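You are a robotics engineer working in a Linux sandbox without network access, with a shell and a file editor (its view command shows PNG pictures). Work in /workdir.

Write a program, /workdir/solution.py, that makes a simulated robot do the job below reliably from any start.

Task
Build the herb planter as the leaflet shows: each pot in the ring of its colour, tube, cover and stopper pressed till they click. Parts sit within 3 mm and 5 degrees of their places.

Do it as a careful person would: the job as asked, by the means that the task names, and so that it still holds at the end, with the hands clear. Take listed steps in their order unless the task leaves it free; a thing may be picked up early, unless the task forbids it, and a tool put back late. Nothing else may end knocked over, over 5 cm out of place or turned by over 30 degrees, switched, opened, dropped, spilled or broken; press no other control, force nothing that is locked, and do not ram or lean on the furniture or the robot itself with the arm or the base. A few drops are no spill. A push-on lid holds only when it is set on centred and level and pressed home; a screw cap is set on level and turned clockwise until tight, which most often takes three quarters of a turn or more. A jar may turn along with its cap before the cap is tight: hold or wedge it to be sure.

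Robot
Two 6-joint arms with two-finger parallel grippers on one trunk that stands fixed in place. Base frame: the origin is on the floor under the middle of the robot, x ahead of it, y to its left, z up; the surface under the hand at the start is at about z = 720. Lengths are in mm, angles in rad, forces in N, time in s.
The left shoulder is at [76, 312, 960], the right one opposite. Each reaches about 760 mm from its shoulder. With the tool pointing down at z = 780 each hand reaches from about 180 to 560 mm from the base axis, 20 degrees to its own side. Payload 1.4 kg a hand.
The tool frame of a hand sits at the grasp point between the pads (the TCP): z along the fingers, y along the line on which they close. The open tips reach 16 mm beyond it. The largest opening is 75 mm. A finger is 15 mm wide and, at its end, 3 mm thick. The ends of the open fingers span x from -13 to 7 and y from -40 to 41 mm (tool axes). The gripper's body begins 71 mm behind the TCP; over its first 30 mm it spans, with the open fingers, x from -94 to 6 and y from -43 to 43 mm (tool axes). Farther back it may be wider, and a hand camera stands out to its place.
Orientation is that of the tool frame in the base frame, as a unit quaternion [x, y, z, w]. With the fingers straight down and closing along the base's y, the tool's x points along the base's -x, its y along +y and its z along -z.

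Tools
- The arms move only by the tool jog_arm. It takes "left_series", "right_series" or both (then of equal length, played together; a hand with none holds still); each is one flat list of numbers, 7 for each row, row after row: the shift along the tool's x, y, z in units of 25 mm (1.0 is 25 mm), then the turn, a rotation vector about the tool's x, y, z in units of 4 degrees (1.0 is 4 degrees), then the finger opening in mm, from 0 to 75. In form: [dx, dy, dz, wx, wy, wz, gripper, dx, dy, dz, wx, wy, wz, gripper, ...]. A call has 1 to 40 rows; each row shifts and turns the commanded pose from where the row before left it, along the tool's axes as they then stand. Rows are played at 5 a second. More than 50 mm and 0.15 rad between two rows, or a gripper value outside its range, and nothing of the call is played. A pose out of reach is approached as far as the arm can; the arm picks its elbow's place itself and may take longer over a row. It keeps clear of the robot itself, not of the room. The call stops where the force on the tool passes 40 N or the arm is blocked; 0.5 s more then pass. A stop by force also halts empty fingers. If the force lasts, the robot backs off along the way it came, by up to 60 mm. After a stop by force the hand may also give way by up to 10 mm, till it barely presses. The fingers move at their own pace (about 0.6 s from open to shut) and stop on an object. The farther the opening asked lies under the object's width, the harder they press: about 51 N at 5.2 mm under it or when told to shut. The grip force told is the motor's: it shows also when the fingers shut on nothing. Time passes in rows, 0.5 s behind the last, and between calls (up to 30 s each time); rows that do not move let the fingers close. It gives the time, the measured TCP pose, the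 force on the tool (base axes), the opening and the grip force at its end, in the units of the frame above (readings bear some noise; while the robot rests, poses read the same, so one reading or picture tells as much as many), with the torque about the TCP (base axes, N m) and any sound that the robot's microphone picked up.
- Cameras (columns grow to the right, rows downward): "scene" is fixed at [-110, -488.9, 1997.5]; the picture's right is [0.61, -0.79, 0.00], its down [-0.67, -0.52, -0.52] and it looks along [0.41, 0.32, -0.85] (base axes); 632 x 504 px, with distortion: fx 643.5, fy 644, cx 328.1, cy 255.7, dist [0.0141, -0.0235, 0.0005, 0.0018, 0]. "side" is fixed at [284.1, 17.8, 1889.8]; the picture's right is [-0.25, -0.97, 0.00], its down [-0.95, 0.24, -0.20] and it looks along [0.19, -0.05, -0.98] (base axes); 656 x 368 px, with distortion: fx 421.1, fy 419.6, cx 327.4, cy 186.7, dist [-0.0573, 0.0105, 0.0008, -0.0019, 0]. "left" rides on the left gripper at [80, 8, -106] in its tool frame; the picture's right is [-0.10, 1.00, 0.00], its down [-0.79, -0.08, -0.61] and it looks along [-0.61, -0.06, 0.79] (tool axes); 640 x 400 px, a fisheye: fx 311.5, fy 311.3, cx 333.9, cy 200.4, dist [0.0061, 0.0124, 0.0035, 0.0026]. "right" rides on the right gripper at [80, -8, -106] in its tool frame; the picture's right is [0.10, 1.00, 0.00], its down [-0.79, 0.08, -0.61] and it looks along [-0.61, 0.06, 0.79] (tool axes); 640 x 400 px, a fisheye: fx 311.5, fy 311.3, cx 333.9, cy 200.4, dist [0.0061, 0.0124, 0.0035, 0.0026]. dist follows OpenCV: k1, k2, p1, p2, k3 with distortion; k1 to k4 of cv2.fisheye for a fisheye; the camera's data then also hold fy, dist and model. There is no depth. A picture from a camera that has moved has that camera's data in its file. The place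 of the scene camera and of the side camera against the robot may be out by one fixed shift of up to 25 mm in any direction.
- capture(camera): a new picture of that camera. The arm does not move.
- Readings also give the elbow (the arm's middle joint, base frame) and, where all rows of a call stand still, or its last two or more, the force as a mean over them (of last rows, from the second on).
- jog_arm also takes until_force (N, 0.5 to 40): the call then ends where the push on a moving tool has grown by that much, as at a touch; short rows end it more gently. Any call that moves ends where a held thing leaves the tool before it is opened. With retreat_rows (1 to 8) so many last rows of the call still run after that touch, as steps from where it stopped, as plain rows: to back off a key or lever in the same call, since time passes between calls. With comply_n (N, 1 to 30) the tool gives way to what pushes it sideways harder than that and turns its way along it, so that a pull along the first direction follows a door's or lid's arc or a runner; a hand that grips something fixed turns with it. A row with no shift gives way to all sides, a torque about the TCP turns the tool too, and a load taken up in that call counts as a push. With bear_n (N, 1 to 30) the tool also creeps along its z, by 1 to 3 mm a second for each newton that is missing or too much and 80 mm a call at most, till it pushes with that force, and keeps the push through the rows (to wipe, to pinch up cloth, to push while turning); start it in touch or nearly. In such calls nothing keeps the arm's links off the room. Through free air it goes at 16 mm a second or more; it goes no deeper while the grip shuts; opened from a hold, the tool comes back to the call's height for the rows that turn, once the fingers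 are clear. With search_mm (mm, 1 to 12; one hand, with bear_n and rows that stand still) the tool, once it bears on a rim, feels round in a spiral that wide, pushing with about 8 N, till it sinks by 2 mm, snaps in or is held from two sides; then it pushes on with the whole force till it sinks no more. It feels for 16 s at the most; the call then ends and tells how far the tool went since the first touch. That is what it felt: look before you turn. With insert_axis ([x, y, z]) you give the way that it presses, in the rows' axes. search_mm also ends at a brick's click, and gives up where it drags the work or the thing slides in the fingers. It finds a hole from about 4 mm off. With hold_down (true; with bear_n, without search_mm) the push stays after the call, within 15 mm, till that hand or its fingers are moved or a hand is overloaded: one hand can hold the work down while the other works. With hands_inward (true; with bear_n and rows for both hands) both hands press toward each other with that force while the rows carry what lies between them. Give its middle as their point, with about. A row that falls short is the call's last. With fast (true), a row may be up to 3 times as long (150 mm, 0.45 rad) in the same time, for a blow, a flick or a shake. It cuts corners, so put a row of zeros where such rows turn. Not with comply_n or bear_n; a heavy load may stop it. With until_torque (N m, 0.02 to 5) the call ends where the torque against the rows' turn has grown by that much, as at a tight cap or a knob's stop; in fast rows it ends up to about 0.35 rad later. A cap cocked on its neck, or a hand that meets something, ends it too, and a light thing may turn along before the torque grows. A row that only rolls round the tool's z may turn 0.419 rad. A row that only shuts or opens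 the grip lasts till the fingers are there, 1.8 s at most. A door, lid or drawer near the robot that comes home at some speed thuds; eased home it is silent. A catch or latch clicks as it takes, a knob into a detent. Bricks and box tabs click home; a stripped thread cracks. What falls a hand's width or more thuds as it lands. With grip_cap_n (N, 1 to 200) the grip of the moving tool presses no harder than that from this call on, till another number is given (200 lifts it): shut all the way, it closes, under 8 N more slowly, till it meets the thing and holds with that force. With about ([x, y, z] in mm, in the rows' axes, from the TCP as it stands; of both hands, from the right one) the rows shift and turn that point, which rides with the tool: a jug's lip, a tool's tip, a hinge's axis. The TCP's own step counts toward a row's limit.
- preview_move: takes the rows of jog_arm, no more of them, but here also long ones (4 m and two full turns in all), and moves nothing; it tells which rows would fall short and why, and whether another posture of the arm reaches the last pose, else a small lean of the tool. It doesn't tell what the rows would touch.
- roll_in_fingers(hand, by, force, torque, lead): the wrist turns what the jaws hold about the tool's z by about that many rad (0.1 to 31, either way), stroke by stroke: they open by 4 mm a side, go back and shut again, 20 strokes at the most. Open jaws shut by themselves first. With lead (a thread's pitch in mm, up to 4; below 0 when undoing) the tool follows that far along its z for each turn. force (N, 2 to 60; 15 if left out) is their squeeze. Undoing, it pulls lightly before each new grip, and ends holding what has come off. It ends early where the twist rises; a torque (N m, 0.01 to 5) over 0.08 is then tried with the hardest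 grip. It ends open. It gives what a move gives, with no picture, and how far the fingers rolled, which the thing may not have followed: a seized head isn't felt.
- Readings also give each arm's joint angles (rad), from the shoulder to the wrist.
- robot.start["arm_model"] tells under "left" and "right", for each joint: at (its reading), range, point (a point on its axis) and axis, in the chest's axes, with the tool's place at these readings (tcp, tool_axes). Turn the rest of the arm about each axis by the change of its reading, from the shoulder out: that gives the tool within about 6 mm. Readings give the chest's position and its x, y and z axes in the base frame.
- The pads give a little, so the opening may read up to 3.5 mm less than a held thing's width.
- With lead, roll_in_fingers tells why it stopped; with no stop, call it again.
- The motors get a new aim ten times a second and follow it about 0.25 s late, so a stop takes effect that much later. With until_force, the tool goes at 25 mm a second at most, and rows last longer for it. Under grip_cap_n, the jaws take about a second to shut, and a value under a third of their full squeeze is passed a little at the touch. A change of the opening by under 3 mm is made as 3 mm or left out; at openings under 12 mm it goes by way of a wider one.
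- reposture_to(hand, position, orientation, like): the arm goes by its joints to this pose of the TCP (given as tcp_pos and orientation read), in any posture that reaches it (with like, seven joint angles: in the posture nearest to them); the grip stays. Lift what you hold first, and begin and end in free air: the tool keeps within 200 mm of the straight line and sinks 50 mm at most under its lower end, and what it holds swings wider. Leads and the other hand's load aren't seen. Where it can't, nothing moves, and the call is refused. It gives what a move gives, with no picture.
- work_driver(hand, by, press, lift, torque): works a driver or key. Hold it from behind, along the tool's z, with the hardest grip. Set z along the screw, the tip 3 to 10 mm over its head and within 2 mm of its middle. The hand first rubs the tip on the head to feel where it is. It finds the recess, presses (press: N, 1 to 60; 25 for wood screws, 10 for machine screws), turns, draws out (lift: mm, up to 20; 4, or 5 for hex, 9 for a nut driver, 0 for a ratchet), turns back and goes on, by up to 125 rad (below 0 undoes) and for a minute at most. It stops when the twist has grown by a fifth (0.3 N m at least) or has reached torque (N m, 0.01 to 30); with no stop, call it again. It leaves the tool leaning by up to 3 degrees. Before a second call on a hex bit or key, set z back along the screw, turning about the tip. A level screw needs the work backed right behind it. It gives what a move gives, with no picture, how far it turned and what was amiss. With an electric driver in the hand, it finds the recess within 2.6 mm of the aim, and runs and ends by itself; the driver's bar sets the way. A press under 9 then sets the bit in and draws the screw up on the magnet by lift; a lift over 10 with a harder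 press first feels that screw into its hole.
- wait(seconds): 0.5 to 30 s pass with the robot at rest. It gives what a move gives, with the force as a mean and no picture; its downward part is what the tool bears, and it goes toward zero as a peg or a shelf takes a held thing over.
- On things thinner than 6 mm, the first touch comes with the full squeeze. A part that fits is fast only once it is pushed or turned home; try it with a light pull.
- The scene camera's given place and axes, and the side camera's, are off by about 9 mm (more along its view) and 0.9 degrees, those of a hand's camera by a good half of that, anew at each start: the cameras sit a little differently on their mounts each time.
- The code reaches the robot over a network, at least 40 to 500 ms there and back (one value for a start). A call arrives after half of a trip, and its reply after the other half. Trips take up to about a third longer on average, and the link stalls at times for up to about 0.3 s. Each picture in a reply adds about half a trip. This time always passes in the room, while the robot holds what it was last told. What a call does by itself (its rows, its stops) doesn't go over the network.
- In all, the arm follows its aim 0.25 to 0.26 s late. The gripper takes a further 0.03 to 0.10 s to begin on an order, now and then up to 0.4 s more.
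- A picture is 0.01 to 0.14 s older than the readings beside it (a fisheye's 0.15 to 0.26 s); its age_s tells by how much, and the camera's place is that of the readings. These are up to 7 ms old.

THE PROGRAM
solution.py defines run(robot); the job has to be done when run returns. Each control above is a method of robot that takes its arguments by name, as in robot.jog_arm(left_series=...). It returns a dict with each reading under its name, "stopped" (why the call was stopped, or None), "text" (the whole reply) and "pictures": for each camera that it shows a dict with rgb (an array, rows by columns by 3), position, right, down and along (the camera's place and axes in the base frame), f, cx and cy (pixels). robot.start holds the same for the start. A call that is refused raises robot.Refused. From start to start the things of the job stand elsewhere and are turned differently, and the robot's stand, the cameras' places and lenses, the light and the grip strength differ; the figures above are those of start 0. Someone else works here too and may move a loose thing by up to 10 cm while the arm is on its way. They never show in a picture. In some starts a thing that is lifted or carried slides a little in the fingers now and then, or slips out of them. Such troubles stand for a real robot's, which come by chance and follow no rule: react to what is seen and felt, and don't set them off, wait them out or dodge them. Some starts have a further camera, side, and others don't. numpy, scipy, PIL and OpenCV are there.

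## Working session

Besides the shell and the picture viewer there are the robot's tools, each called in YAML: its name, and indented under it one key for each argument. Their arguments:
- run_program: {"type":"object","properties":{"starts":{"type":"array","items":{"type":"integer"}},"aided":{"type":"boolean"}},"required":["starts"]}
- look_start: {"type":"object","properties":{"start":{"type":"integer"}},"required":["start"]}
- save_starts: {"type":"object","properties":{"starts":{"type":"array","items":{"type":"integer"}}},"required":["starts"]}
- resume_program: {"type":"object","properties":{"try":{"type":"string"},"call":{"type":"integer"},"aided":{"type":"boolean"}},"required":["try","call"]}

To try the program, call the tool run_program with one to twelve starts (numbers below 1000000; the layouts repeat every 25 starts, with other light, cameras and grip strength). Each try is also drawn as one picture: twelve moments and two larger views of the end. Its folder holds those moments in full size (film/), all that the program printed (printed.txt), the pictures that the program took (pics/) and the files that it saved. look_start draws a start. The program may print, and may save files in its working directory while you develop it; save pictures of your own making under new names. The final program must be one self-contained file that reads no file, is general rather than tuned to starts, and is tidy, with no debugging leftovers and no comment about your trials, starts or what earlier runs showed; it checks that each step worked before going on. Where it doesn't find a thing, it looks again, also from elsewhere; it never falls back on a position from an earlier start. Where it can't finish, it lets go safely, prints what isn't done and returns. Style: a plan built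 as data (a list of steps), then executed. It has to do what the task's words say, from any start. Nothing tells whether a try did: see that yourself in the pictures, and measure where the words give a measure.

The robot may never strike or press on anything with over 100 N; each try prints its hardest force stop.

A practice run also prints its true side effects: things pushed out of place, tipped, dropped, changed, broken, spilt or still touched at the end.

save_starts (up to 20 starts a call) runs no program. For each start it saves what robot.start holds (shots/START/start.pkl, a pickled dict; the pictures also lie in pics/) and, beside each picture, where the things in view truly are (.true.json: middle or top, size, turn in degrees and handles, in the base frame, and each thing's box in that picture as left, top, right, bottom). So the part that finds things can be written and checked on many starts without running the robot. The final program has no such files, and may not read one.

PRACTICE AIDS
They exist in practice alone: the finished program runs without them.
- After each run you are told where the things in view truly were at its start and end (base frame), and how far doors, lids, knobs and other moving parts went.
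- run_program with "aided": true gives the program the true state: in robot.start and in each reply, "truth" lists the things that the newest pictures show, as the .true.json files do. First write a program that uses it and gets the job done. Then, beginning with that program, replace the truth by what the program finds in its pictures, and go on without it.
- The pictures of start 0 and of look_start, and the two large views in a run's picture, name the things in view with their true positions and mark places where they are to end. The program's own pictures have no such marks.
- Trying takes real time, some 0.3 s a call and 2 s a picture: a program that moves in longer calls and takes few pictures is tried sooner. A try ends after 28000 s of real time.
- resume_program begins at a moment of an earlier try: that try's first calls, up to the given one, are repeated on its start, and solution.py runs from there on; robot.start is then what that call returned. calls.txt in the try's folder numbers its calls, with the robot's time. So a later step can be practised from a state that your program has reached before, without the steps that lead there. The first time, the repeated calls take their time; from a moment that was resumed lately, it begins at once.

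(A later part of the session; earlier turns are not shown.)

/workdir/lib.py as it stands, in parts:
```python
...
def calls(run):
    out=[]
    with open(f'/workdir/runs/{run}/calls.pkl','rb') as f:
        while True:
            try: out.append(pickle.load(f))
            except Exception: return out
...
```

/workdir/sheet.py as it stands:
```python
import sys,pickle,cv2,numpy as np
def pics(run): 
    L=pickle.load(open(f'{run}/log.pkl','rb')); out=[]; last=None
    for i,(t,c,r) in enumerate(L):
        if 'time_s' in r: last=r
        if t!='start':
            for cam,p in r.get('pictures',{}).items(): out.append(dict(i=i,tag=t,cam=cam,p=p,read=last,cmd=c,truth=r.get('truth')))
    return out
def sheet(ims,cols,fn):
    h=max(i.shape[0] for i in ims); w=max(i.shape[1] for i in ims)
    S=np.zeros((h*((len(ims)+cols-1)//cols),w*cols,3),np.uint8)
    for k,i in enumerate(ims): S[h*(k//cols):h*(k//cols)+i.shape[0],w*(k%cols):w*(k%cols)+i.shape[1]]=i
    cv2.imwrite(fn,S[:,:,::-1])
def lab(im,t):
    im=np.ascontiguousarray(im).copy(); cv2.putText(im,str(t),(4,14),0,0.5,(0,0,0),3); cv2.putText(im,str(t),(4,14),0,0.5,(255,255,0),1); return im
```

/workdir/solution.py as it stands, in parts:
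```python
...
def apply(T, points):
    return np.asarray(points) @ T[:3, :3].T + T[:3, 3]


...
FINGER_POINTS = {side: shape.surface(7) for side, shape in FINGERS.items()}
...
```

View /workdir/v/a.jpg

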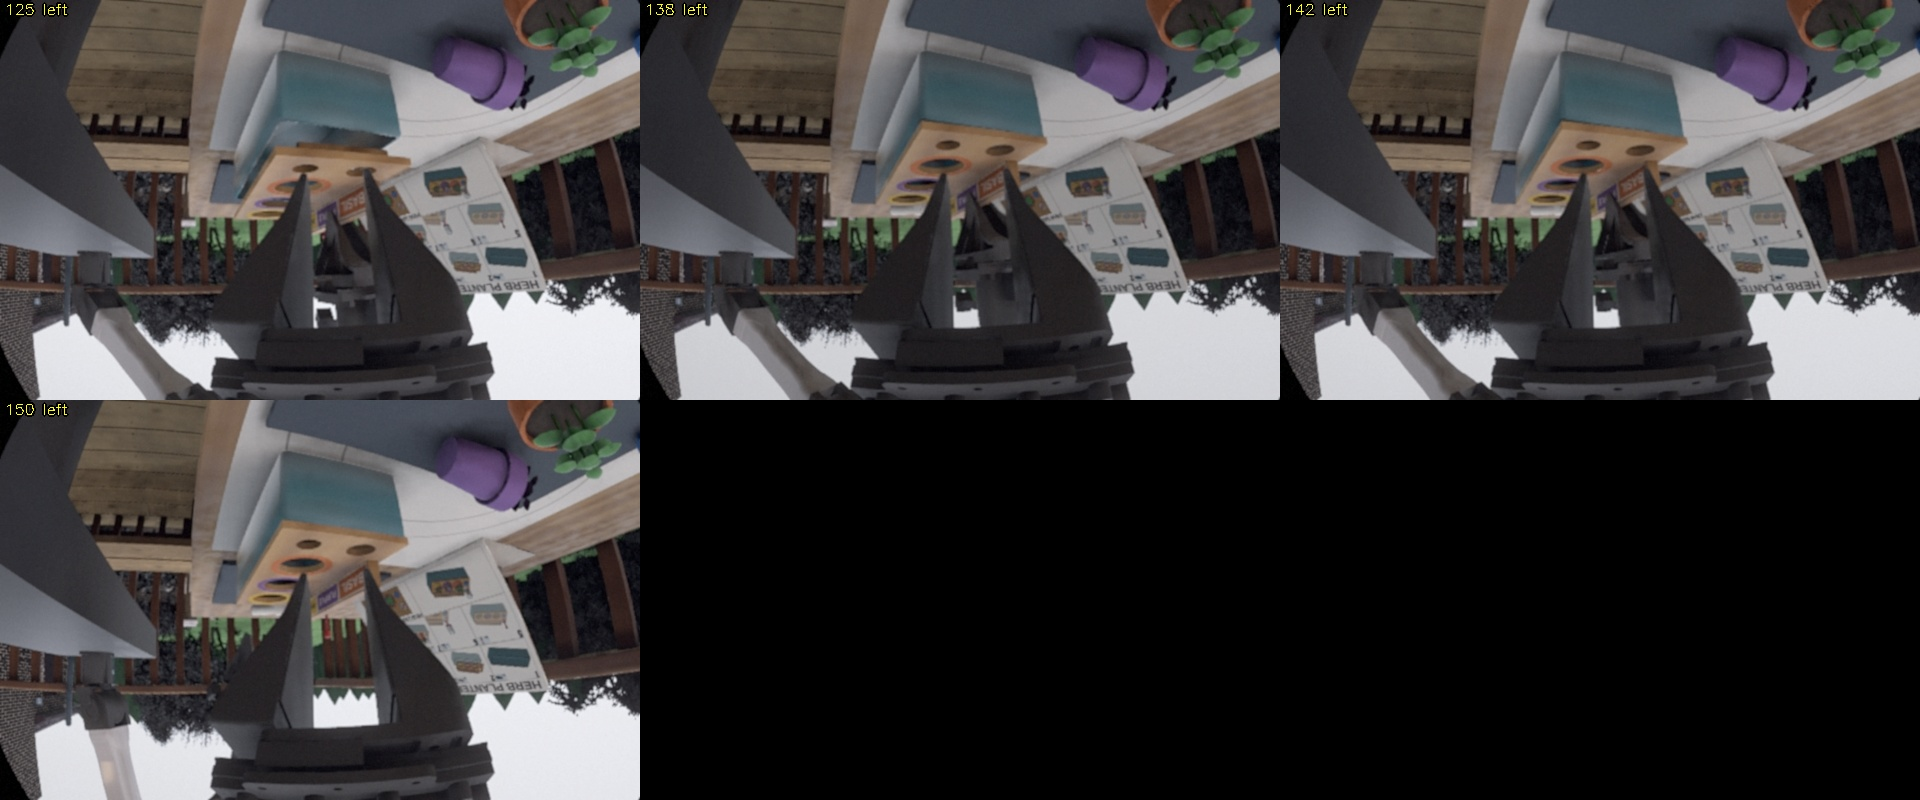

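```bash
cd /workdir && cat src/p7_hands.py src/p9_run.py
```

```text
# ------------------------------------------------------------------------------------ looking, taking, letting go

# Places (x, y, z), headings and leans (degrees) from which the left camera sees its half of the table.
SURVEY = (((300, 300, 930), 0, -10), ((420, 220, 900), -80, 0), ((420, 380, 900), 80, 0), ((450, 300, 890), 0, 10),
          ((330, 130, 920), -35, 0))
WIDER_SURVEY = (((520, 150, 930), -110, 10), ((560, 330, 940), 20, 35), ((380, 480, 930), 120, 0), ((400, 40, 960), 30, 5),
                ((260, 200, 930), -100, 0), ((520, 60, 960), -30, 40))
PICK_WAYS = (backed_off(55), raised(60))


class Hands:
    """What the two arms can do with any thing."""

    def __init__(self, robot, bodies):
        self.arms = [Arm("right"), Arm("left")]
        self.scene = Scene(self.arms, bodies)
        self.driver = Driver(robot, self.scene)
        self.planner = Planner(self.scene, self.driver.balks)
        self.grasps, self.squeezes = {}, {}
        self.picture = self.taker = None

    def other(self, arm):
        return self.arms[arm is self.arms[0]]

    def path(self, arm, tool):
        goal = arm.reading_for(tool)
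        return self.planner.path(arm, goal) if joint_margin(goal) > 0.02 else None

    def move(self, arm, tool):
        path = self.path(arm, tool)
        if path is None:
            raise Trouble(f"the {arm.name} arm has no clear path")
        self.driver.travel(arm, path)

    def park(self, arm):
        home = station(arm, *HOME)
        if norm(arm.tool[:3, 3] - home[:3, 3]) > 40:
            self.move(arm, home)

    # ---- looking

    def observe(self, arm, *wanted):
        """Take a picture and follow all that it shows; tells how well the first wanted thing is seen, from 0 to 1."""
        self.picture = picture = self.driver.look(arm)
        marks = {}
        for body in sorted((body for body in self.scene.known() if not body.fixed), key=lambda body: body not in wanted):
            marks[body] = self.scene.track(picture, body)
            if marks[body] is not None:
                body.misses = 0 if marks[body] else body.misses + 1
        for body in list(marks):
            if body.locked and marks[body]:
                body.parent.misses, marks[body.parent] = 0, marks.get(body.parent) or marks[body]
        trace("observe", arm.name, {b.name: m and round(float(m), 2) for b, m in marks.items() if m is not None or b in wanted})
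        return marks.get(wanted[0]) or 0

    def sweep(self, arm, stations):
        self.park(self.other(arm))
        arm.grip = arm.grip if arm in self.grasps else 75.0
        pictures = []
        for place in stations:
            path = self.path(arm, station(arm, *place))
            if path:
                self.driver.travel(arm, path)
                pictures.append(self.driver.look(arm))
        return pictures

    def search(self, pictures, body, area=AREA):
        score = self.scene.search(pictures, body, area)
        self.driver.restore()
        body.misses *= not score
        trace("search", body.name, score, score and self.scene.where(body)[:3, 2:].T.ravel())
        return score

    def view(self, arm, body, point, distance, used, others=None, slant=0):
        """Bring a camera to where it sees a point of a body well; False if there is no such place."""
        others = [self.other(arm).tool] if others is None else others
        path = self.planner.path_to_view(arm, point, distance, used, body, others, slant)
        if path:
            self.driver.travel(arm, path)
        return bool(path)

    def locate(self, body):
        """Make sure of a thing's pose from several sides; if it isn't there, look round for it in ever wider circles."""
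        arms, pictures, marks, score = sorted(self.arms, key=lambda arm: arm in self.grasps), [], [], 0
        if body.placed:
            centre, slant = apply(self.scene.where(body), body.shape.centre), 15 * (body.round and not body.rolls)
            arms.sort(key=lambda arm: -arm.side * centre[1] + 2000 * (arm in self.grasps) - 900 * (arm is self.taker))
            self.taker = None
            for arm in arms:
                used = []
                if len(marks) < 3:
                    self.park(self.other(arm))
                while len(marks) < 3 and self.view(arm, body, centre, 170 + body.shape.radius / 2, used, slant=slant):
                    used.append(arm.tool)
                    mark = self.observe(arm, body)
                    marks.append(mark * (mark > FOUND or not (body.round and body.parent)))
                    pictures.append(self.picture)
                    if sum(mark > (SURE if body.round and not body.parent else 0) for mark in marks) == 2:
                        return
            if body.parent and any(marks):
                body.misses = 0
                return
            score = self.search(pictures, body, centre[:2, None] + [-150, 150])
        for stations, arm in itertools.product((SURVEY, WIDER_SURVEY), arms):
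            if score < (CONVINCING if body.round else 0.2):
                pictures += self.sweep(arm, stations)
                score = self.search(pictures, body)
        if not score and not (any(marks) and not body.misses):
            raise Trouble(f"the {body.name} is not to be seen")

    # ---- taking

    def choices(self, arm, body, where, grasps, ways, without=(), needed=1.0):
        """The grasps, in all their spins, that an arm can use on a body at a pose; the best first."""
        if body.round and abs(where[2, 2]) < 0.7:
            where = where @ turn(Z, np.arctan2(where[2, 1], where[2, 0]))
        spins = SPINS if body.round else np.eye(4)[None]
        obstacles = self.planner.obstacles(arm, [body, self.other(arm), *without])
        found = []
        for grasp in grasps:
            tools = where @ spins @ grasp.tool
            tools = tools[np.abs(tools[:, 2, 1]) < 0.72]
            if len(tools):
                ratings = self.planner.rate(arm, tools, grasp.opening, obstacles, ways, needed)
                found += [Choice(rating - grasp.cost - 2 * abs(tool[2, 1]), arm, grasp, tool)
                          for rating, tool in zip(ratings, tools) if rating > -np.inf]
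        return sorted(found, key=lambda choice: -choice.rating)

    def pick_choices(self, arm, body, grasps, without=()):
        """How a body can be picked up: with the fingers wide open or, where there is no room for that, less so."""
        where = self.scene.where(body)
        cramped = narrowed(shallower(grasps, 2.5), 8, 1.5) if abs(where[2, 2]) < 0.7 else []
        return self.choices(arm, body, where, grasps + narrowed(grasps, 10, 0.9) + cramped, PICK_WAYS, without)

    def place_choices(self, arm, body, where, rise, grasps=None):
        """How a body can be brought down to a pose: by some grasps, or as it is held now."""
        if grasps is None:
            held = self.grasps[arm]._replace(tool=inv(body.local))
            return self.choices(arm, body, where, narrowed([held], 6), (backed_off(20), raised(rise - 5)), needed=-0.5)
        return self.choices(arm, body, where, narrowed(grasps, 7), (backed_off(35), raised(rise + 5)), needed=2.0)

    def approach(self, body, choice):
        """Bring the open fingers round a body by sight."""
        arm, grasp, scene, driver = choice.arm, choice.grasp, self.scene, self.driver
        planned = choice.tool @ inv(grasp.tool)

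        def target():
            now = scene.where(body)
            if norm(now[:3, 3] - planned[:3, 3]) > 25 or angle_between(now[:3, 2], planned[:3, 2]) > 20 * DEG:
                raise Trouble(f"the {body.name} has moved")
            return (spun_like(now, planned) if body.round else now) @ grasp.tool

        arm.grip, self.taker = grasp.opening, arm
        self.move(arm, target() @ shift(z=-55))
        if not self.observe(arm, body):
            raise Trouble(f"the {body.name} is not before the fingers")
        driver.straight(arm, arm.tool, target() @ shift(z=-28))
        if not self.observe(arm, body) and body.misses:
            raise Trouble(f"the {body.name} is not before the fingers")
        room = self.planner.room(target()[None], grasp.opening, self.planner.obstacles(arm, [body]), floor=False)[0]
        # Lining up takes some room sideways; where there is little, it is done before the fingers reach the body.
        aloof = 22 * (body.parent in self.arms or min(room, (grasp.opening - grasp.width) / 2) < 6.5)
        lag = np.zeros(3)
        for _ in range(3):
            driver.straight(arm, arm.tool, target() @ shift(z=-8 - aloof))
            driver.settle(arm, target() @ shift(z=-aloof), target()[:3, 2], PAD, 1.6)
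            if aloof:
                driver.straight(arm, arm.tool, target() @ pose(lag), speed=8)
                driver.rest()
                short = apply(inv(arm.tool) @ target(), PAD) - PAD
                trace("descent", short)
                if short[2] > 10:
                    driver.straight(arm, arm.tool, arm.tool @ shift(z=-35))
                    raise Trouble(f"the fingers do not get round the {body.name}")
                lag += 0.6 * np.clip(short, -4, 4)
            if not self.observe(arm, body) and body.misses:
                raise Trouble(f"the {body.name} is not between the fingers")
            miss = apply(inv(arm.tool) @ target(), PAD) - PAD
            trace("take miss", body.name, miss, aloof, "room %.1f" % room)
            if np.all(np.abs(miss) < (2, 2.5, 2)):
                break
        self.taker = None

    def take(self, body, choice, squeeze):
        """Go to a body and close the fingers on it."""
        arm, grasp, scene, driver = choice.arm, choice.grasp, self.scene, self.driver
        self.approach(body, choice)
        driver.set_grip(arm, 0, squeeze)
        trace("gripped", arm.opening, driver.reply[arm.name + "_grip_force"])
        if not max(1.5, grasp.width - 5) < arm.opening < (grasp.width + grasp.opening) / 2:
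            driver.set_grip(arm, grasp.opening)
            raise Trouble(f"the grip on the {body.name} failed")
        scene.attach(body, arm, (1, 3, 1), (4, 2, 4))
        scene.expect(body, inv(grasp.tool), PAD, (30, 0.3, 30), (1.5, 60, 1.5))
        self.grasps[arm], self.squeezes[body] = grasp, squeeze

    def lift(self, arm, mm):
        self.driver.straight(arm, arm.tool, shift(z=mm) @ arm.tool)

    def holds(self, arm):
        return arm in self.grasps and arm.opening > max(1.5, self.grasps[arm].width - 7)

    def check_hold(self, arm, body, *others):
        """Look at a body in the fingers, where it may have slid."""
        self.scene.loosen(body, body.freedom(1))
        seen = self.observe(arm, body, *others)
        trace("in hand", body.name, seen, untwist(self.grasps[arm].tool @ (spun_like(body.local, inv(self.grasps[arm].tool)) if body.round else body.local)))
        if not self.holds(arm):
            raise Trouble(f"the {body.name} has left the fingers")
        return seen

    def hand_over(self, body, grasps):
        """Pass a held body to the other hand, which takes it by one of the grasps; False if they cannot meet."""
        giver = body.parent
        taker = self.other(giver)
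        held = self.grasps[giver]._replace(tool=inv(body.local))
        found = self.planner.meeting(body, giver, held, taker, grasps)
        if found is None:
            return False
        _, offer, choice = found
        trace("meeting", found[0], offer[:3].T.ravel(), choice.tool[:3].T.ravel())
        self.park(taker)
        self.move(giver, offer)
        self.check_hold(giver, body)
        try:
            self.take(body, choice._replace(tool=giver.tool @ inv(offer) @ choice.tool), self.squeezes[body])
        except Trouble:
            self.planner.fumbles[body] += 1
            raise
        self.release(giver, body, (12,))
        self.park(giver)
        self.check_hold(taker, body)
        return True

    # ---- letting go

    def release(self, arm, body, slacks=(20, 13, 7)):
        """Open the fingers as far as there is room and draw them back."""
        width, obstacles = self.grasps.pop(arm).width, self.planner.obstacles(arm, [body])
        slack = next((slack for slack in slacks if self.planner.room(arm.tool[None], width + slack, obstacles)[0] > 2), slacks[-1])
        self.driver.relax(arm)
        self.driver.set_grip(arm, width + slack)
        self.scene.strain(arm)
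        self.driver.straight(arm, arm.tool, arm.tool @ shift(z=-50))

    def set_down(self, arm, body, where):
        """Lower a held body till it rests at about the given pose."""
        planned = self.place_choices(arm, body, where, 45)
        if not planned:
            raise Trouble(f"the {body.name} cannot be set down there")
        where = planned[0].tool @ body.local

        def tool(height):
            return shift(z=height) @ where @ inv(body.local)

        self.move(arm, tool(45))
        self.check_hold(arm, body)
        self.driver.straight(arm, arm.tool, tool(12))
        self.driver.straight(arm, tool(12), tool(-5), speed=5)
        self.driver.rest()
        self.scene.lay(body, where, 5)
        self.release(arm, body)

    def free_spots(self, body, attitude, near, keep_clear=()):
        """Poses in which a body with an attitude rests clear of all else on the table or a board, the nearest first."""
        scene = self.scene
        attitude = pose(-apply(attitude, body.shape.centre)) @ attitude
        points = apply(attitude, body.shape.points)
        obstacles = [(other.shape, scene.where(other)) for other in scene.known()
                     if other is not body and "board" not in other.name] + list(keep_clear)
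        spots = box(np.arange(self.planner.front + 45, 590, 15), np.arange(-500, 340, 15), (0,))
        for spot in spots[np.argsort(norm(spots[:, :2] - near[:2]))]:
            support = scene.ground(spot + frustum(0, 32, 0, 0, 8))[0]
            if np.ptp(support) == 0 and scene.ground(points + spot)[0].max() <= support[0] < TABLE + 20:
                where = pose(spot + Z * (support[0] - points[:, 2].min())) @ attitude
                if self.planner.gaps(where[None], body.shape.points, obstacles, False)[0] > (25 if body.round else 8):
                    yield where

    def resting_places(self, arm, body, keep_clear):
        """Poses in which a hand can leave what it holds, each with the tool's: upright ones first, if it can stand so."""
        for rest, yaws in body.shape.rests[body.shape.topples:]:
            spots = [itertools.islice(self.free_spots(body, turn(Z, yaw) @ rest, np.array([400, 260 * arm.side]), keep_clear), 0, 240, 12)
                     for yaw in sorted(yaws[::1 + len(yaws) // 12], key=np.sin) if rest[2, 2] > -0.9]
            for where in itertools.chain.from_iterable(itertools.zip_longest(*spots)):
                if where is not None:
                    yield from ((where, choice.tool) for choice in self.place_choices(arm, body, where, 45)[:1])

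    def put_down(self, arm, keep_clear=(), wanted=None):
        """Set what a hand holds down on a free spot; if possible so that an arm can take it again by a grasp wanted for it."""
        body = self.planner.carried(arm)[0]

        def awkwardness(place):
            picks = [choice for taker, grasps in (wanted or {}).items() for choice in self.choices(taker, body, place[0], grasps, PICK_WAYS)]
            return max(0, min((-choice.rating for choice in picks), default=9))

        self.park(self.other(arm))
        for where, tool in sorted(itertools.islice(self.resting_places(arm, body, keep_clear), 30), key=awkwardness):
            if self.path(arm, shift(z=45) @ tool):
                self.set_down(arm, body, where)
                return
        raise Trouble(f"there is no place to put the {body.name} down")

    def note_loss(self, arm, body):
        """A body has fallen out of a hand; it will be looked for below it."""
        scene = self.scene
        del self.grasps[arm]
        where = scene.where(body)
        point = apply(where, body.shape.centre)
        rest = spun_like(body.shape.rests[0][0], where)
        scene.lay(body, pose((*point[:2], scene.ground(point[None])[0][0])) @ rest, 10)
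        body.misses = 1
        self.driver.set_grip(arm, 30)

# ------------------------------------------------------------------------------------------------- the plan

Step = namedtuple("Step", "title action arguments")
ATTEMPTS = 10
PLAN = [
    Step("find the things", Job.survey, ()),
    Step("draw the planter near", Job.draw_planter, ()),
    Step("lay the deck into the planter", Job.fit, ("deck",)),
    Step("press the stopper in", Job.fit, ("stopper",)),
    Step("press the tube in", Job.fit, ("tube",)),
    Step("stand the float in the tube", Job.fit, ("float",)),
    Step("check that the deck lies flat", Job.check_deck, ()),
    Step("press the cover on", Job.fit, ("cover",)),
    Step("check that the deck is still down", Job.check_deck, ()),
    Step("set the orange pot in its ring", Job.fit, ("orange pot",)),
    Step("set the purple pot in its ring", Job.fit, ("purple pot",)),
    Step("set the yellow pot in its ring", Job.fit, ("yellow pot",)),
    Step("check that the deck still lies flat", Job.check_deck, ()),
    Step("check that the pots still sit", Job.check_pots, ()),
]
LAST_STEP = Step("take the hands away", Job.clear_away, ())


def carry_out(job, step):
    """Do a step, trying again after trouble; tells whether it got done."""
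    for attempt in range(ATTEMPTS):
        try:
            if attempt:
                job.recover()
            step.action(job, *step.arguments)
            trace("DONE", step.title)
            return True
        except Exception as trouble:
            trace("TROUBLE", step.title, trouble, "" if isinstance(trouble, Trouble) else _tb.format_exc())
            print(f"{step.title}: {trouble}")
    return False


def run(robot):
    job, steps = Job(robot), list(PLAN)
    while steps and carry_out(job, steps[0]):
        steps.pop(0)
    if not carry_out(job, LAST_STEP):
        steps.append(LAST_STEP)
    print("Not done: " + "; ".join(step.title for step in steps) if steps else "The planter is built.")
```

```bash
cd /workdir && cat src/p6_plan.py src/p5_arm.py
```

```text
# ------------------------------------------------------------------------------------- choosing grasps and paths

PAD = np.array([-1.5, 0.0, 10.5])
SPINS = np.array([turn(Z, a) for a in np.arange(0, 360, 15) * DEG])
FINGER_POINTS = {side: shape.surface(7) for side, shape in FINGERS.items()}
HAND_POINTS = np.vstack([PALM.surface(19), CAMERA_MOUNT.surface(19)])
PLATFORM = Shape([box((-200, 164), (-430, 430), (790, 860))]
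                 + [apply(shift(60, 300 * side), frustum(850, 64, 1007, 64, 12)) for side in SIDE.values()])
# Spheres (x, y, z, radius) in the tool's frame that the robot keeps off its platform.
BUMPERS = np.array([(84, 0, -120, 15), (-42, 0, -178, 32), (-42, 0, -215, 32), (-11, 0, -5, 33), (-83, 53, -60, 12),
                    (-83, -53, -60, 12), (-19, 28, -48, 39), (-19, -28, -48, 39)], float)
SPINE = box((-44,), (0,), (-235, -200, -165, -130))
RAISE = np.array([0, -1, 0, 1, 0, 0])
HOME = ((260, 420, 960), 20, 0)
MEETINGS = np.array([pose(point) @ attitude for attitude in
                     [tool_pose((0, 0, 0), heading * DEG, lean * DEG) @ spin
                      for heading in range(-120, 121, 30) for lean in (15, 35, 55, 75) for spin in SPINS[::2]]
                     for point in box((350, 420, 490), (-110, -20, 70, 160), (850, 910, 970))])

# tool: its pose in the part's frame; width: of the part there; opening: with which the fingers come;
# cost: how much less it is liked than the best.
Grasp = namedtuple("Grasp", "tool width opening cost")
# A grasp as an arm can use it, with the tool's pose in the base frame.
Choice = namedtuple("Choice", "rating arm grasp tool")


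def grasp_at(point, heading, lean, width, cost=0.0):
    return Grasp(tool_pose(point, heading * DEG, lean * DEG) @ pose(-PAD), width, min(75.0, width + 18), cost)


def end_grasps(height, width, leans=(-10, 0, 8, 16, 24, 32, 40, 48, 56)):
    """From above a round part, as it goes into its seat."""
    return [grasp_at((0, 0, height), 0, lean, width, abs(lean - 3) / 50) for lean in leans]


def side_grasps(*places):
    """Across a round part at each (height, width), as it is taken while it lies."""
    return [grasp_at((0, 0, height), 0, 90 * end + lean, width, abs(lean - 10) / 100 + 0.1 * i)
            for i, (height, width) in enumerate(places) for end in (1, -1) for lean in (-12, 0, 12, 24, 36, 48)]


def lengthwise_grasps(length):
    """From end to end of a short round part."""
    return [Grasp(shift(z=length / 2) @ turn(X, np.pi / 2) @ pose(-PAD), length, length + 18, 0.6)]


def wall_grasps(places, width):
    """Astride a wall at each (point, direction of the wall in degrees, cost)."""
    return [grasp_at(point, heading + flip, lean, width, cost + abs(lean) / 120)
            for point, heading, cost in places for flip in (0, 180) for lean in (-12, 0, 12, 24, 36)]


def station(arm, point, heading, lean):
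    """A tool pose given for the left arm (angles in degrees), mirrored for the right one."""
    return tool_pose(np.multiply(point, (1, arm.side, 1)), arm.side * heading * DEG, lean * DEG)


def backed_off(mm):
    return lambda tools: tools @ shift(z=-mm)


def raised(mm):
    return lambda tools: shift(z=mm) @ tools


def narrowed(grasps, slack, cost=0.0):
    return [grasp._replace(opening=grasp.width + slack, cost=grasp.cost + cost) for grasp in grasps]


def skewed(grasps):
    """Grasps that come at a lying part askew; it turns as the fingers close."""
    return [Grasp(pose(pad) @ turn(X, angle * DEG) @ pose(-pad) @ grasp.tool, grasp.width, min(75.0, grasp.width + extra), cost)
            for grasp in grasps for pad in [apply(grasp.tool, PAD)] for side in (1, -1)
            for angle, extra, cost in ((20 * side, 19, grasp.cost), (38 * side, 30, grasp.cost + 1))]


def shallower(grasps, mm):
    return [grasp._replace(tool=grasp.tool @ shift(z=-mm)) for grasp in grasps]


class Planner:
    """Rates tool poses by the room round the gripper and in the joints, and finds clear paths."""

    def __init__(self, scene, balks):
        self.scene, self.balks = scene, balks
        self.fumbles = Counter()  # for each body, how often a hand has failed to take it over
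        self.front = np.inf  # the table is known to reach this near

    def carried(self, arm):
        return [body for body in self.scene.known() if body.parent is arm]

    def obstacles(self, arm=None, without=()):
        things = [(body.shape.padded if body.rolls else body.shape, self.scene.where(body)) for body in self.scene.known()
                  if body not in without and (arm is None or body.holder is not arm)]
        for other in self.scene.arms:
            if arm is not None and other is not arm and other not in without:
                links = link_frames(other.side, other.joints + other.correction)
                things += self.gripper(other.tool, other.opening) + [(FOREARM, links[2]), (WRIST, links[3])]
        return things

    @staticmethod
    def gripper(tool, opening):
        return [(PALM, tool), (CAMERA_MOUNT, tool)] + [(shape, tool @ shift(y=side * opening / 2))
                                                       for side, shape in FINGERS.items()]

    @staticmethod
    def gaps(poses, points, obstacles, floor=True, far=40.0):
        """For each pose, how far the points that ride on it are from the obstacles and the table."""
        world = carry(poses, points)
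        gap = np.minimum(far, world[..., 2] - TABLE) if floor else np.full(world.shape[:2], far)
        for shape, T in obstacles:
            local = apply(inv(T), world)
            near = np.all((local > shape.corners.min(0) - far) & (local < shape.corners.max(0) + far), -1)
            if near.any():
                gap[near] = np.minimum(gap[near], shape.distance(local[near]))
        return gap.min(1)

    def room(self, tools, opening, obstacles, far=20.0, floor=True):
        """Room round the gripper; the coarsely known body of the hand needs more than the fingers."""
        fingers = np.vstack([points + Y * side * opening / 2 for side, points in FINGER_POINTS.items()])
        room = np.minimum(self.gaps(tools, fingers, obstacles, floor, far), self.gaps(tools, HAND_POINTS, obstacles, floor, far + 6) - 6)
        if floor:
            off_platform = (PLATFORM.distance(carry(tools, BUMPERS[:, :3])) - BUMPERS[:, 3]).min(1)
            room = np.minimum(room, off_platform - 10 * (1 + self.balks["the robot's body"]))
        return room

    def rate(self, arm, tools, opening, obstacles, ways, needed=1.0):
        """From 0 to 2 for tool poses that can be taken and left by the ways (poses to apply); -inf for the others."""
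        stages = [tools] + [way(tools) for way in ways]
        margin = np.min([joint_margin(arm.reading_for(stage)) for stage in stages], 0)
        good = np.flatnonzero(margin > 0.07)
        rating = np.full(len(tools), -np.inf)
        if len(good):
            room = np.min([self.room(stage[good], opening, obstacles, 8.0) for stage in
                           [tools] + [(tools + stage) / 2 for stage in stages[1:]] + stages[1:]], 0)
            ease = ramp(margin[good], 0, 0.45) - stretch(arm.reading_for(tools[good]))
            rating[good] = np.where(room > needed, ramp(room, 0, 8) + ease, -np.inf)
        return rating

    def path(self, arm, goal):
        """Joint readings that lead to a goal, round or over the things in the way; None if there is no clear path.

        What the hand carries is kept away from the table's edge where that can be done.
        """
        obstacles = self.obstacles(arm)
        load = [apply(inv(arm.tool) @ self.scene.where(body), body.shape.points) for body in self.scene.known() if body.holder is arm]

        def gaps(qs):
            tools = np.array([forward(arm.side, q + arm.correction) for q in qs])
            return tools, np.min([self.room(tools, max(arm.opening, arm.grip), obstacles, 28.0)]
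                                 + [self.gaps(tools, points, obstacles + [(PLATFORM, np.eye(4))], far=28.0) for points in load], 0)

        def nearest(tools):
            return min([self.front + 60] + [carry(tools, points.mean(0)[None])[..., 0].min() for points in load]) if load else 0

        ends, end_gaps = gaps([arm.joints, goal])

        def shortfall(stations):
            if len(stations) < 2:
                return 0
            tools, gap = gaps(np.vstack([np.linspace(a, b, int(np.abs(b - a).max() / 0.05) + 2) for a, b in zip(stations, stations[1:])]))
            wanted = end_gaps + 0.2 * norm(tools[:, None, :3, 3] - ends[:, :3, 3]) - 2
            return max(0, (np.minimum(25, wanted.min(1)) - gap).max(), min(12, 0.4 * (nearest(ends) - nearest(tools) - 5)))

        def detours(q, tool):
            ways = [[np.clip(q + RAISE * angle, JOINT_LOW + 0.1, JOINT_HIGH - 0.1)] for angle in (0.12, 0.25, 0.42)]
            ways += [[arm.reading_for(away(mm)(tool)) for mm in steps] for away in (backed_off, raised) for steps in ((70,), (50, 100, 150))]
            return [([q], 0)] + [([q, *way], shortfall([q, *way])) for way in ways if joint_margin(np.array(way)).min() > 0.05]

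        if shortfall([arm.joints, goal]) == 0:
            return [goal]
        best, home = (14, None), arm.reading_for(station(arm, *HOME))
        pairs = sorted(itertools.product(detours(arm.joints, ends[0]), detours(goal, ends[1])),
                       key=lambda pair: norm(pair[0][0][-1] - arm.joints) + norm(pair[1][0][-1] - goal))
        for via, ((up, first), (down, last)) in itertools.product(([], [home]), pairs):
            if max(first, last) < best[0] - 1:
                worst = max(first, last, shortfall([up[-1], *via, down[-1]]))
                if worst < best[0] - 1:
                    best = (worst, up[1:] + via + down[::-1])
        return best[1]

    @staticmethod
    def spacing(tools, other):
        """How far the wrist is from that of the other hand, at each of some tool poses."""
        return norm(carry(tools, SPINE)[:, :, None] - apply(other, SPINE)).min((1, 2))

    def path_to_view(self, arm, point, distance, used, target, others, slant):
        """A path to where the hand camera has a point in the clear part of its picture; None if there is none.

        The view should differ from the used ones and the tool lean by about the slant (degrees).  It keeps away from
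        the other hand at each of its poses, others.
        """
        mount, spacing = arm.camera.local[:3, 3], 148 + 15 * self.balks["the other arm"]
        options = box(np.arange(-180, 180, 15), (-15, 0, 12, 25, 40, 55), distance + np.array([0, 45, 90]), (0, -0.5, 0.5))
        tools = np.array([tool_pose(point, heading * DEG, lean * DEG) @ pose(-unit([-0.37, aside, 0.93]) * d - mount)
                          for heading, lean, d, aside in options])
        readings = arm.reading_for(tools)
        good = np.flatnonzero((joint_margin(readings) > 0.15) & (stretch(readings) < 0.55) & (tools[:, 2, 3] > TABLE + 95)
                              & np.all([self.spacing(tools, other) > spacing for other in others], 0))
        if not len(good):
            return None
        hands = [piece for other in others for piece in self.gripper(other, 75)]
        _, lean, d, aside = options[good].T
        cost = (d - distance) / 90 + np.abs(lean - slant) / 40 + 1.5 * np.abs(aside) + 0.3 * np.abs(readings[good] - arm.joints).max(1)
        cost += stretch(readings[good])
        for earlier in used:
            cost += 2 * ramp(-norm(tools[good, :3, 0] - earlier[:3, 0]), -1.1, 0)
        eyes = tools[good, :3, :3] @ mount + tools[good, :3, 3]
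        for shape, T in self.obstacles(arm, [target]) + hands:
            if shape.distance(apply(inv(T), point + 8 * Z)) > 0:
                cost += 1.5 * (shape.first_hit(apply(inv(T), point + 8 * Z), apply(inv(T), eyes)) < 1)
        order = good[np.argsort(cost)]
        clear = (i for some in np.array_split(order, 1 + len(order) // 40)
                 for i in some[self.room(tools[some], 75, self.obstacles(arm) + hands, 30.0) > 25])
        return next(filter(None, (self.path(arm, readings[i]) for i in itertools.islice(clear, 5))), None)

    def meeting(self, body, giver, held, taker, grasps):
        """Where and how a round part can go from hand to hand: (rating, the giver's tool, the taker's Choice) or None.

        held is the giver's grasp; grasps are those that the taker can go on with.
        """
        pairs, spacing, needed = [], 120 + 25 * self.balks["the other arm"], 2.5 + 2 * min(2, self.fumbles[body])
        for grasp in grasps:
            tools = SPINS @ grasp.tool
            giving = self.gripper(held.tool, held.width + 6) + [(jaws_shape(held.width), held.tool)]
            taking = self.gripper(np.eye(4), grasp.width) + [(jaws_shape(grasp.width), np.eye(4))]
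            coming = np.min([self.room(tools @ shift(z=-mm), grasp.opening, giving, floor=False) for mm in (0, 25, 55)], 0)
            leaving = np.min([self.room(np.linalg.inv(tools) @ held.tool @ shift(z=-mm), held.width + 12, taking, floor=False)
                              for mm in (0, 20, 50)], 0)
            eyes = tools[:, :3, :3] @ taker.camera.local[:3, 3] + tools[:, :3, 3]
            hidden = sum(np.isfinite(shape.first_hit(apply(inv(T), body.shape.centre), apply(inv(T), eyes)))
                         for shape, T in self.gripper(held.tool, held.width + 4))
            room = np.minimum(coming, leaving)
            pairs += [(min(r, 10) / 6 - grasp.cost - 0.7 * h, grasp, tool) for r, h, tool in zip(room, hidden, tools) if r > needed]
        obstacles = self.obstacles(None, [body])
        offered = MEETINGS[joint_margin(giver.reading_for(MEETINGS)) > 0.2]
        offered = offered[joint_margin(giver.reading_for(offered @ shift(z=-50))) > 0.1]
        options = []
        for worth, grasp, tool in sorted(pairs, key=lambda pair: -pair[0])[:24]:
            taking = offered @ inv(held.tool) @ tool
            readings = np.array([giver.reading_for(offered), taker.reading_for(taking), taker.reading_for(taking @ shift(z=-60))])
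            margin = joint_margin(readings).min(0)
            wrists = [T[:, :3, 3] - 166 * T[:, :3, 2] - 44 * T[:, :3, 0] for T in (offered, taking)]
            apart = taker.side * (wrists[1][:, 1] - wrists[0][:, 1])
            looking_down = -(taking[:, :3, :3] @ taker.camera.local[:3, 2])[:, 2]
            rating = (worth + ramp(margin, 0.1, 0.5) + 1.5 * ramp(apart, 120, 260) + ramp(looking_down, 0, 0.8)
                      - 3 * stretch(readings).max(0) - (offered[:, 2, 3] - TABLE) / 200)
            rating[(margin < 0.12) | (apart < spacing)] = -np.inf
            options += [(rating[i], offered[i], Choice(0, taker, grasp, taking[i]))
                        for i in np.argsort(-rating)[:12] if rating[i] > -np.inf]
        for rating, offer, choice in sorted(options, key=lambda option: -option[0])[:150]:
            tools = np.array([offer, offer @ shift(z=-50), choice.tool, choice.tool @ shift(z=-60)])
            load = self.gaps((offer @ inv(held.tool))[None], body.shape.points, obstacles)
            if min(self.room(tools, 75, obstacles, 35.0).min(), load[0]) > 25:
                return rating, offer, choice
        return None


# ------------------------------------------------------------------------------------------ moving the arms

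STIFFNESS = np.array([80.0, 80.0, 80.0, 10.0, 10.0, 10.0]) * 1000
FRICTION_LAG = np.array([0.33, 1.25, 0.85, 0.8, 0.62, 0.6]) * DEG
ALL_JOINTS, SIDEWAYS_JOINTS = np.ones(6, bool), np.array([1, 0, 0, 0, 1, 1], bool)


class Trouble(Exception):
    """A step did not go as planned; it may be tried again."""


class Driver:
    """Commands the arms joint by joint, through the robot's rows of tool steps, and keeps the scene's readings."""

    def __init__(self, robot, scene):
        self.robot, self.scene = robot, scene
        self.reply, self.resting = None, True
        self.pressed = None  # the body that a click would come from
        self.balks = {"the other arm": 0, "the robot's body": 0}  # how often the robot has found an arm too near these
        self.leads = {arm: np.array([FRICTION_LAG, -FRICTION_LAG]) for arm in scene.arms}
        self.read(robot.start)
        for arm in scene.arms:
            arm.command, arm.grip = arm.joints, float(np.clip(arm.opening, 0, 75))

    def read(self, reply):
        self.reply = reply
        for what in self.balks:
            self.balks[what] += "meet " + what in reply.get("text", "")
        if self.pressed and any(sound in str(reply.get("heard")) for sound in ("snap", "click")):
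            self.pressed.locked = True
        if reply.get("heard") or reply.get("stopped"):
            trace("heard/stopped", reply.get("heard"), reply.get("stopped"))
        self.restore()
        for arm in self.scene.arms:
            if arm.name + " hand" in (reply.get("stopped") or ""):
                arm.command = arm.joints

    def restore(self):
        for arm in self.scene.arms:
            self.scene.follow(arm, joints_from_reading(arm.side, self.reply[arm.name + "_joint angles"]))
            arm.opening = float(self.reply[arm.name + "_gripper_width"])

    def rest(self):
        """Wait till the arms have come to a stand."""
        for _ in range(0 if self.resting else 3):
            before = np.array([arm.joints for arm in self.scene.arms])
            self.read(self.robot.wait(seconds=0.6))
            if np.abs(before - [arm.joints for arm in self.scene.arms]).max() < 0.3 * DEG:
                break
        self.resting = True

    def look(self, arm):
        self.restore()
        self.rest()
        return Picture(self.robot.capture(camera=arm.name)["pictures"][arm.name], arm)

    def send(self, arm, aims, speed=36.0, **options):
        """Command a sequence of joint angles, each in as few rows as the speed (mm a row) allows."""
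        path, self.resting = [arm.command], False
        for aim in aims:
            aim, start = np.clip(aim, JOINT_LOW + 0.02, JOINT_HIGH - 0.02), path[-1]
            for count in itertools.count(1):
                points = [start + (aim - start) * i / count for i in range(count + 1)]
                poses = [forward(arm.side, q) for q in points]
                steps = np.array([untwist(inv(a) @ b) for a, b in zip(poses, poses[1:])])
                if max(norm(steps[:, :3]).max() / speed, norm(steps[:, 3:]).max() / min(0.14, speed / 200)) <= 1:
                    break
            path += points[1:]
        for first in range(0, len(path) - 1, 40):
            poses = [forward(arm.side, q) for q in path[first:first + 41]]
            rows = [np.r_[untwist(inv(a) @ b) / np.repeat([25, 4 * DEG], 3), arm.grip] for a, b in zip(poses, poses[1:])]
            self.read(self.robot.jog_arm(**{arm.name + "_series": np.ravel(rows).tolist()}, **options))
            arm.command = path[min(first + 40, len(path) - 1)]
            if self.reply["stopped"] or "out of reach" in self.reply["text"]:
                self.resume(arm)
                return False
        return True

    def must_send(self, arm, aims, speed=36.0):
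        if not self.send(arm, aims, speed):
            raise Trouble(f"the {arm.name} arm was stopped on its way")

    def resume(self, arm):
        """After a call that ended early, command the arm to stay where it is."""
        reply, name = self.reply, arm.name
        try:
            self.read(self.robot.reposture_to(hand=name, position=list(reply[name + "_tcp_pos"]),
                                              orientation=list(reply[name + "_orientation"]),
                                              like=[float(a) for a in reading_from_joints(arm.side, arm.joints)]))
        except self.robot.Refused:
            pass
        arm.command = joints_from_reading(arm.side, reply[name + "_joint angles"])

    def lead(self, arm, motion):
        """The angles by which commands must lie ahead of joints that move in the given directions."""
        forth, back = self.leads[arm]
        return (forth + back) / 2 + (forth - back) / 2 * np.clip(motion / (0.15 * DEG), -1, 1)

    def travel(self, arm, aims, speed=36.0, pause=0):
        """Pass through joint readings, leading each joint by the angle that its friction holds it back."""
        commands = [aim + self.lead(arm, aim - last) for last, aim in zip([arm.joints, *aims], aims)]
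        self.must_send(arm, commands + commands[-1:] * pause, speed)

    def straight(self, arm, start, end, speed=12.0):
        """Move the tool along a line."""
        step = untwist(inv(start) @ end)
        count = int(max(norm(step[:3]) / speed, norm(step[3:]) * 200 / speed)) + 1
        aims = arm.reading_for(np.array([start @ twist(step * (i + 1) / count) for i in range(count)]))
        aims = aims[joint_margin(aims) > 0]
        if len(aims):
            self.travel(arm, list(aims), speed + 15, pause=1)

    def settle(self, arm, target, way, points, tolerance, tries=4, joints=ALL_JOINTS):
        """Bring points of the tool to their places by short run-ups from one side, learning each joint's lead."""
        goal = arm.reading_for(target)
        run_up = goal - arm.reading_for(pose(-8 * way) @ target)
        if np.isnan(run_up).any():
            raise Trouble(f"the {arm.name} arm cannot reach")
        sign = np.where(run_up >= -0.05 * DEG, 1, -1)
        run_up = sign * np.clip(np.abs(run_up), 0.7 * DEG, 3 * DEG)
        moving, side = ALL_JOINTS, ((sign < 0) * 1, np.arange(6))
        for _ in range(tries):
            back, lead = goal - run_up + self.lead(arm, -sign), self.lead(arm, sign)
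            aims = [back, back, goal - run_up / 2 + lead, goal + lead, goal + lead]
            self.must_send(arm, [np.where(moving, aim, arm.command) for aim in aims])
            self.rest()
            error = goal - arm.joints
            lead = lead + 0.55 * np.clip(error, -DEG, DEG) * moving
            self.leads[arm][side] = np.clip(lead, sign * FRICTION_LAG - 1.2 * DEG, sign * FRICTION_LAG + 1.2 * DEG)
            miss = apply(target, points) - apply(forward(arm.side, goal - error * joints + arm.correction), points)
            trace("settle", arm.name, np.degrees(error), miss.ravel()[:3])
            if norm(miss - 0.5 * np.multiply.outer(miss @ way, way)).max() < tolerance and np.abs(error * joints).max() < 0.8 * DEG:
                break
            moving = joints & (np.abs(error) > np.array([0.06, 0.13, 0.15, 0.15, 0.12, 0.2]) * DEG)

    def plunge(self, arm, target, above, below):
        """Come straight down through a pose in one smooth move.  The sideways joints stay as they were lined up."""
        aims = arm.reading_for(np.array([shift(z=z) @ target for z in np.linspace(above, -below, int(above + below) // 6)]))
        if np.isnan(aims).any():
            raise Trouble(f"the {arm.name} arm cannot reach")
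        motion = aims[-1] - aims[0]
        commands = [aims[0] + self.lead(arm, -motion)] * 2 + [aim + self.lead(arm, motion) for aim in [*aims, aims[-1]]]
        self.must_send(arm, [np.where(SIDEWAYS_JOINTS, arm.command, command) for command in commands])
        self.rest()

    def push(self, arm, target, force=(0, 0, 0), point=(0, 0, 0)):
        """Command a pose plus the joint deflections that give a force (base axes) at a point of the tool."""
        wrench = np.r_[force, np.cross(apply(arm.tool, point), force)]
        aim = arm.reading_for(target) + joint_twists(arm.side, arm.joints).T @ wrench / STIFFNESS
        if np.isnan(aim).any():
            raise Trouble(f"the {arm.name} arm cannot reach")
        self.travel(arm, [aim], speed=8, pause=1)
        self.rest()

    def relax(self, arm):
        """Let the arm stay where it is without pushing or pulling."""
        self.send(arm, [arm.joints + self.lead(arm, 0)], speed=12)

    def set_grip(self, arm, opening, force=200.0):
        arm.grip = float(np.clip(opening, 0, 75))
        self.send(arm, [arm.command] * (7 if force < 200 else 4), grip_cap_n=force)
```

```bash
cd /workdir && export OMP_NUM_THREADS=1 && python - <<'E'
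from lib import *
import solution as S
from scipy.spatial.transform import Rotation as R
C=calls('037_start43')
r0=C[119][2]; k,a,r=C[121]
T=np.eye(4); T[:3,3]=r0['left_tcp_pos']; T[:3,:3]=R.from_quat(r0['left_orientation']).as_matrix()
rows=np.reshape(a['left_series'],(-1,7))
pts=np.vstack([S.HAND_POINTS]+[p+S.Y*s*37 for s,p in S.FINGER_POINTS.items()])
for row in rows:
    D=np.eye(4); D[:3,3]=row[:3]*25; D[:3,:3]=R.from_rotvec(row[3:6]*4*np.pi/180).as_matrix(); T=T@D
    P=S.apply(T,pts)
    d=np.hypot(np.maximum(0,np.hypot(P[:,0]-372,P[:,1]-175)-27),np.maximum(0,P[:,2]-823))
    print(np.round(T[:3,3]),'gap to pot %.0f'%d.min(),'lowest %.0f'%P[:,2].min())
print(r['left_force'],r.get('heard'),C[122][2].get('heard'))
E
```

```text
[267. 396. 951.] gap to pot 213 lowest 932
[279. 382. 940.] gap to pot 193 lowest 919
[289. 366. 930.] gap to pot 172 lowest 908
[299. 349. 920.] gap to pot 152 lowest 898
[306. 331. 911.] gap to pot 133 lowest 889
[313. 313. 903.] gap to pot 115 lowest 880
[317. 293. 896.] gap to pot 99 lowest 873
[320. 273. 889.] gap to pot 85 lowest 867
[321. 253. 883.] gap to pot 75 lowest 862
[320. 233. 878.] gap to pot 61 lowest 858
[317. 212. 874.] gap to pot 44 lowest 855
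[312. 192. 870.] gap to pot 32 lowest 853
[1.8, 0.8, 1.0] None None
```

```bash
cd /workdir && cat start0/pics/000_scene.json | head -c 1500; ls start0/pics pics | head -30; grep -l "teal planter" runs/0[23]*_start21/printed.txt 2>/dev/null; ls runs | grep "start21\|start46"
```

```text
{"position": [-110.0, -488.9, 1997.5], "right": [0.6129, -0.7902, 0.0], "down": [-0.6741, -0.5229, -0.5217], "along": [0.4122, 0.3197, -0.8531], "f": 643.5, "cx": 328.1, "cy": 255.7, "fy": 644.0, "dist": [0.0141, -0.0235, 0.0005, 0.0018, 0], "model": "radial", "age_s": 0.032}pics:

start0/pics:
000_left.json
000_left.png
000_right.json
000_right.png
000_scene.json
000_scene.png
000_side.json
000_side.png
028_start21
037_start46
```

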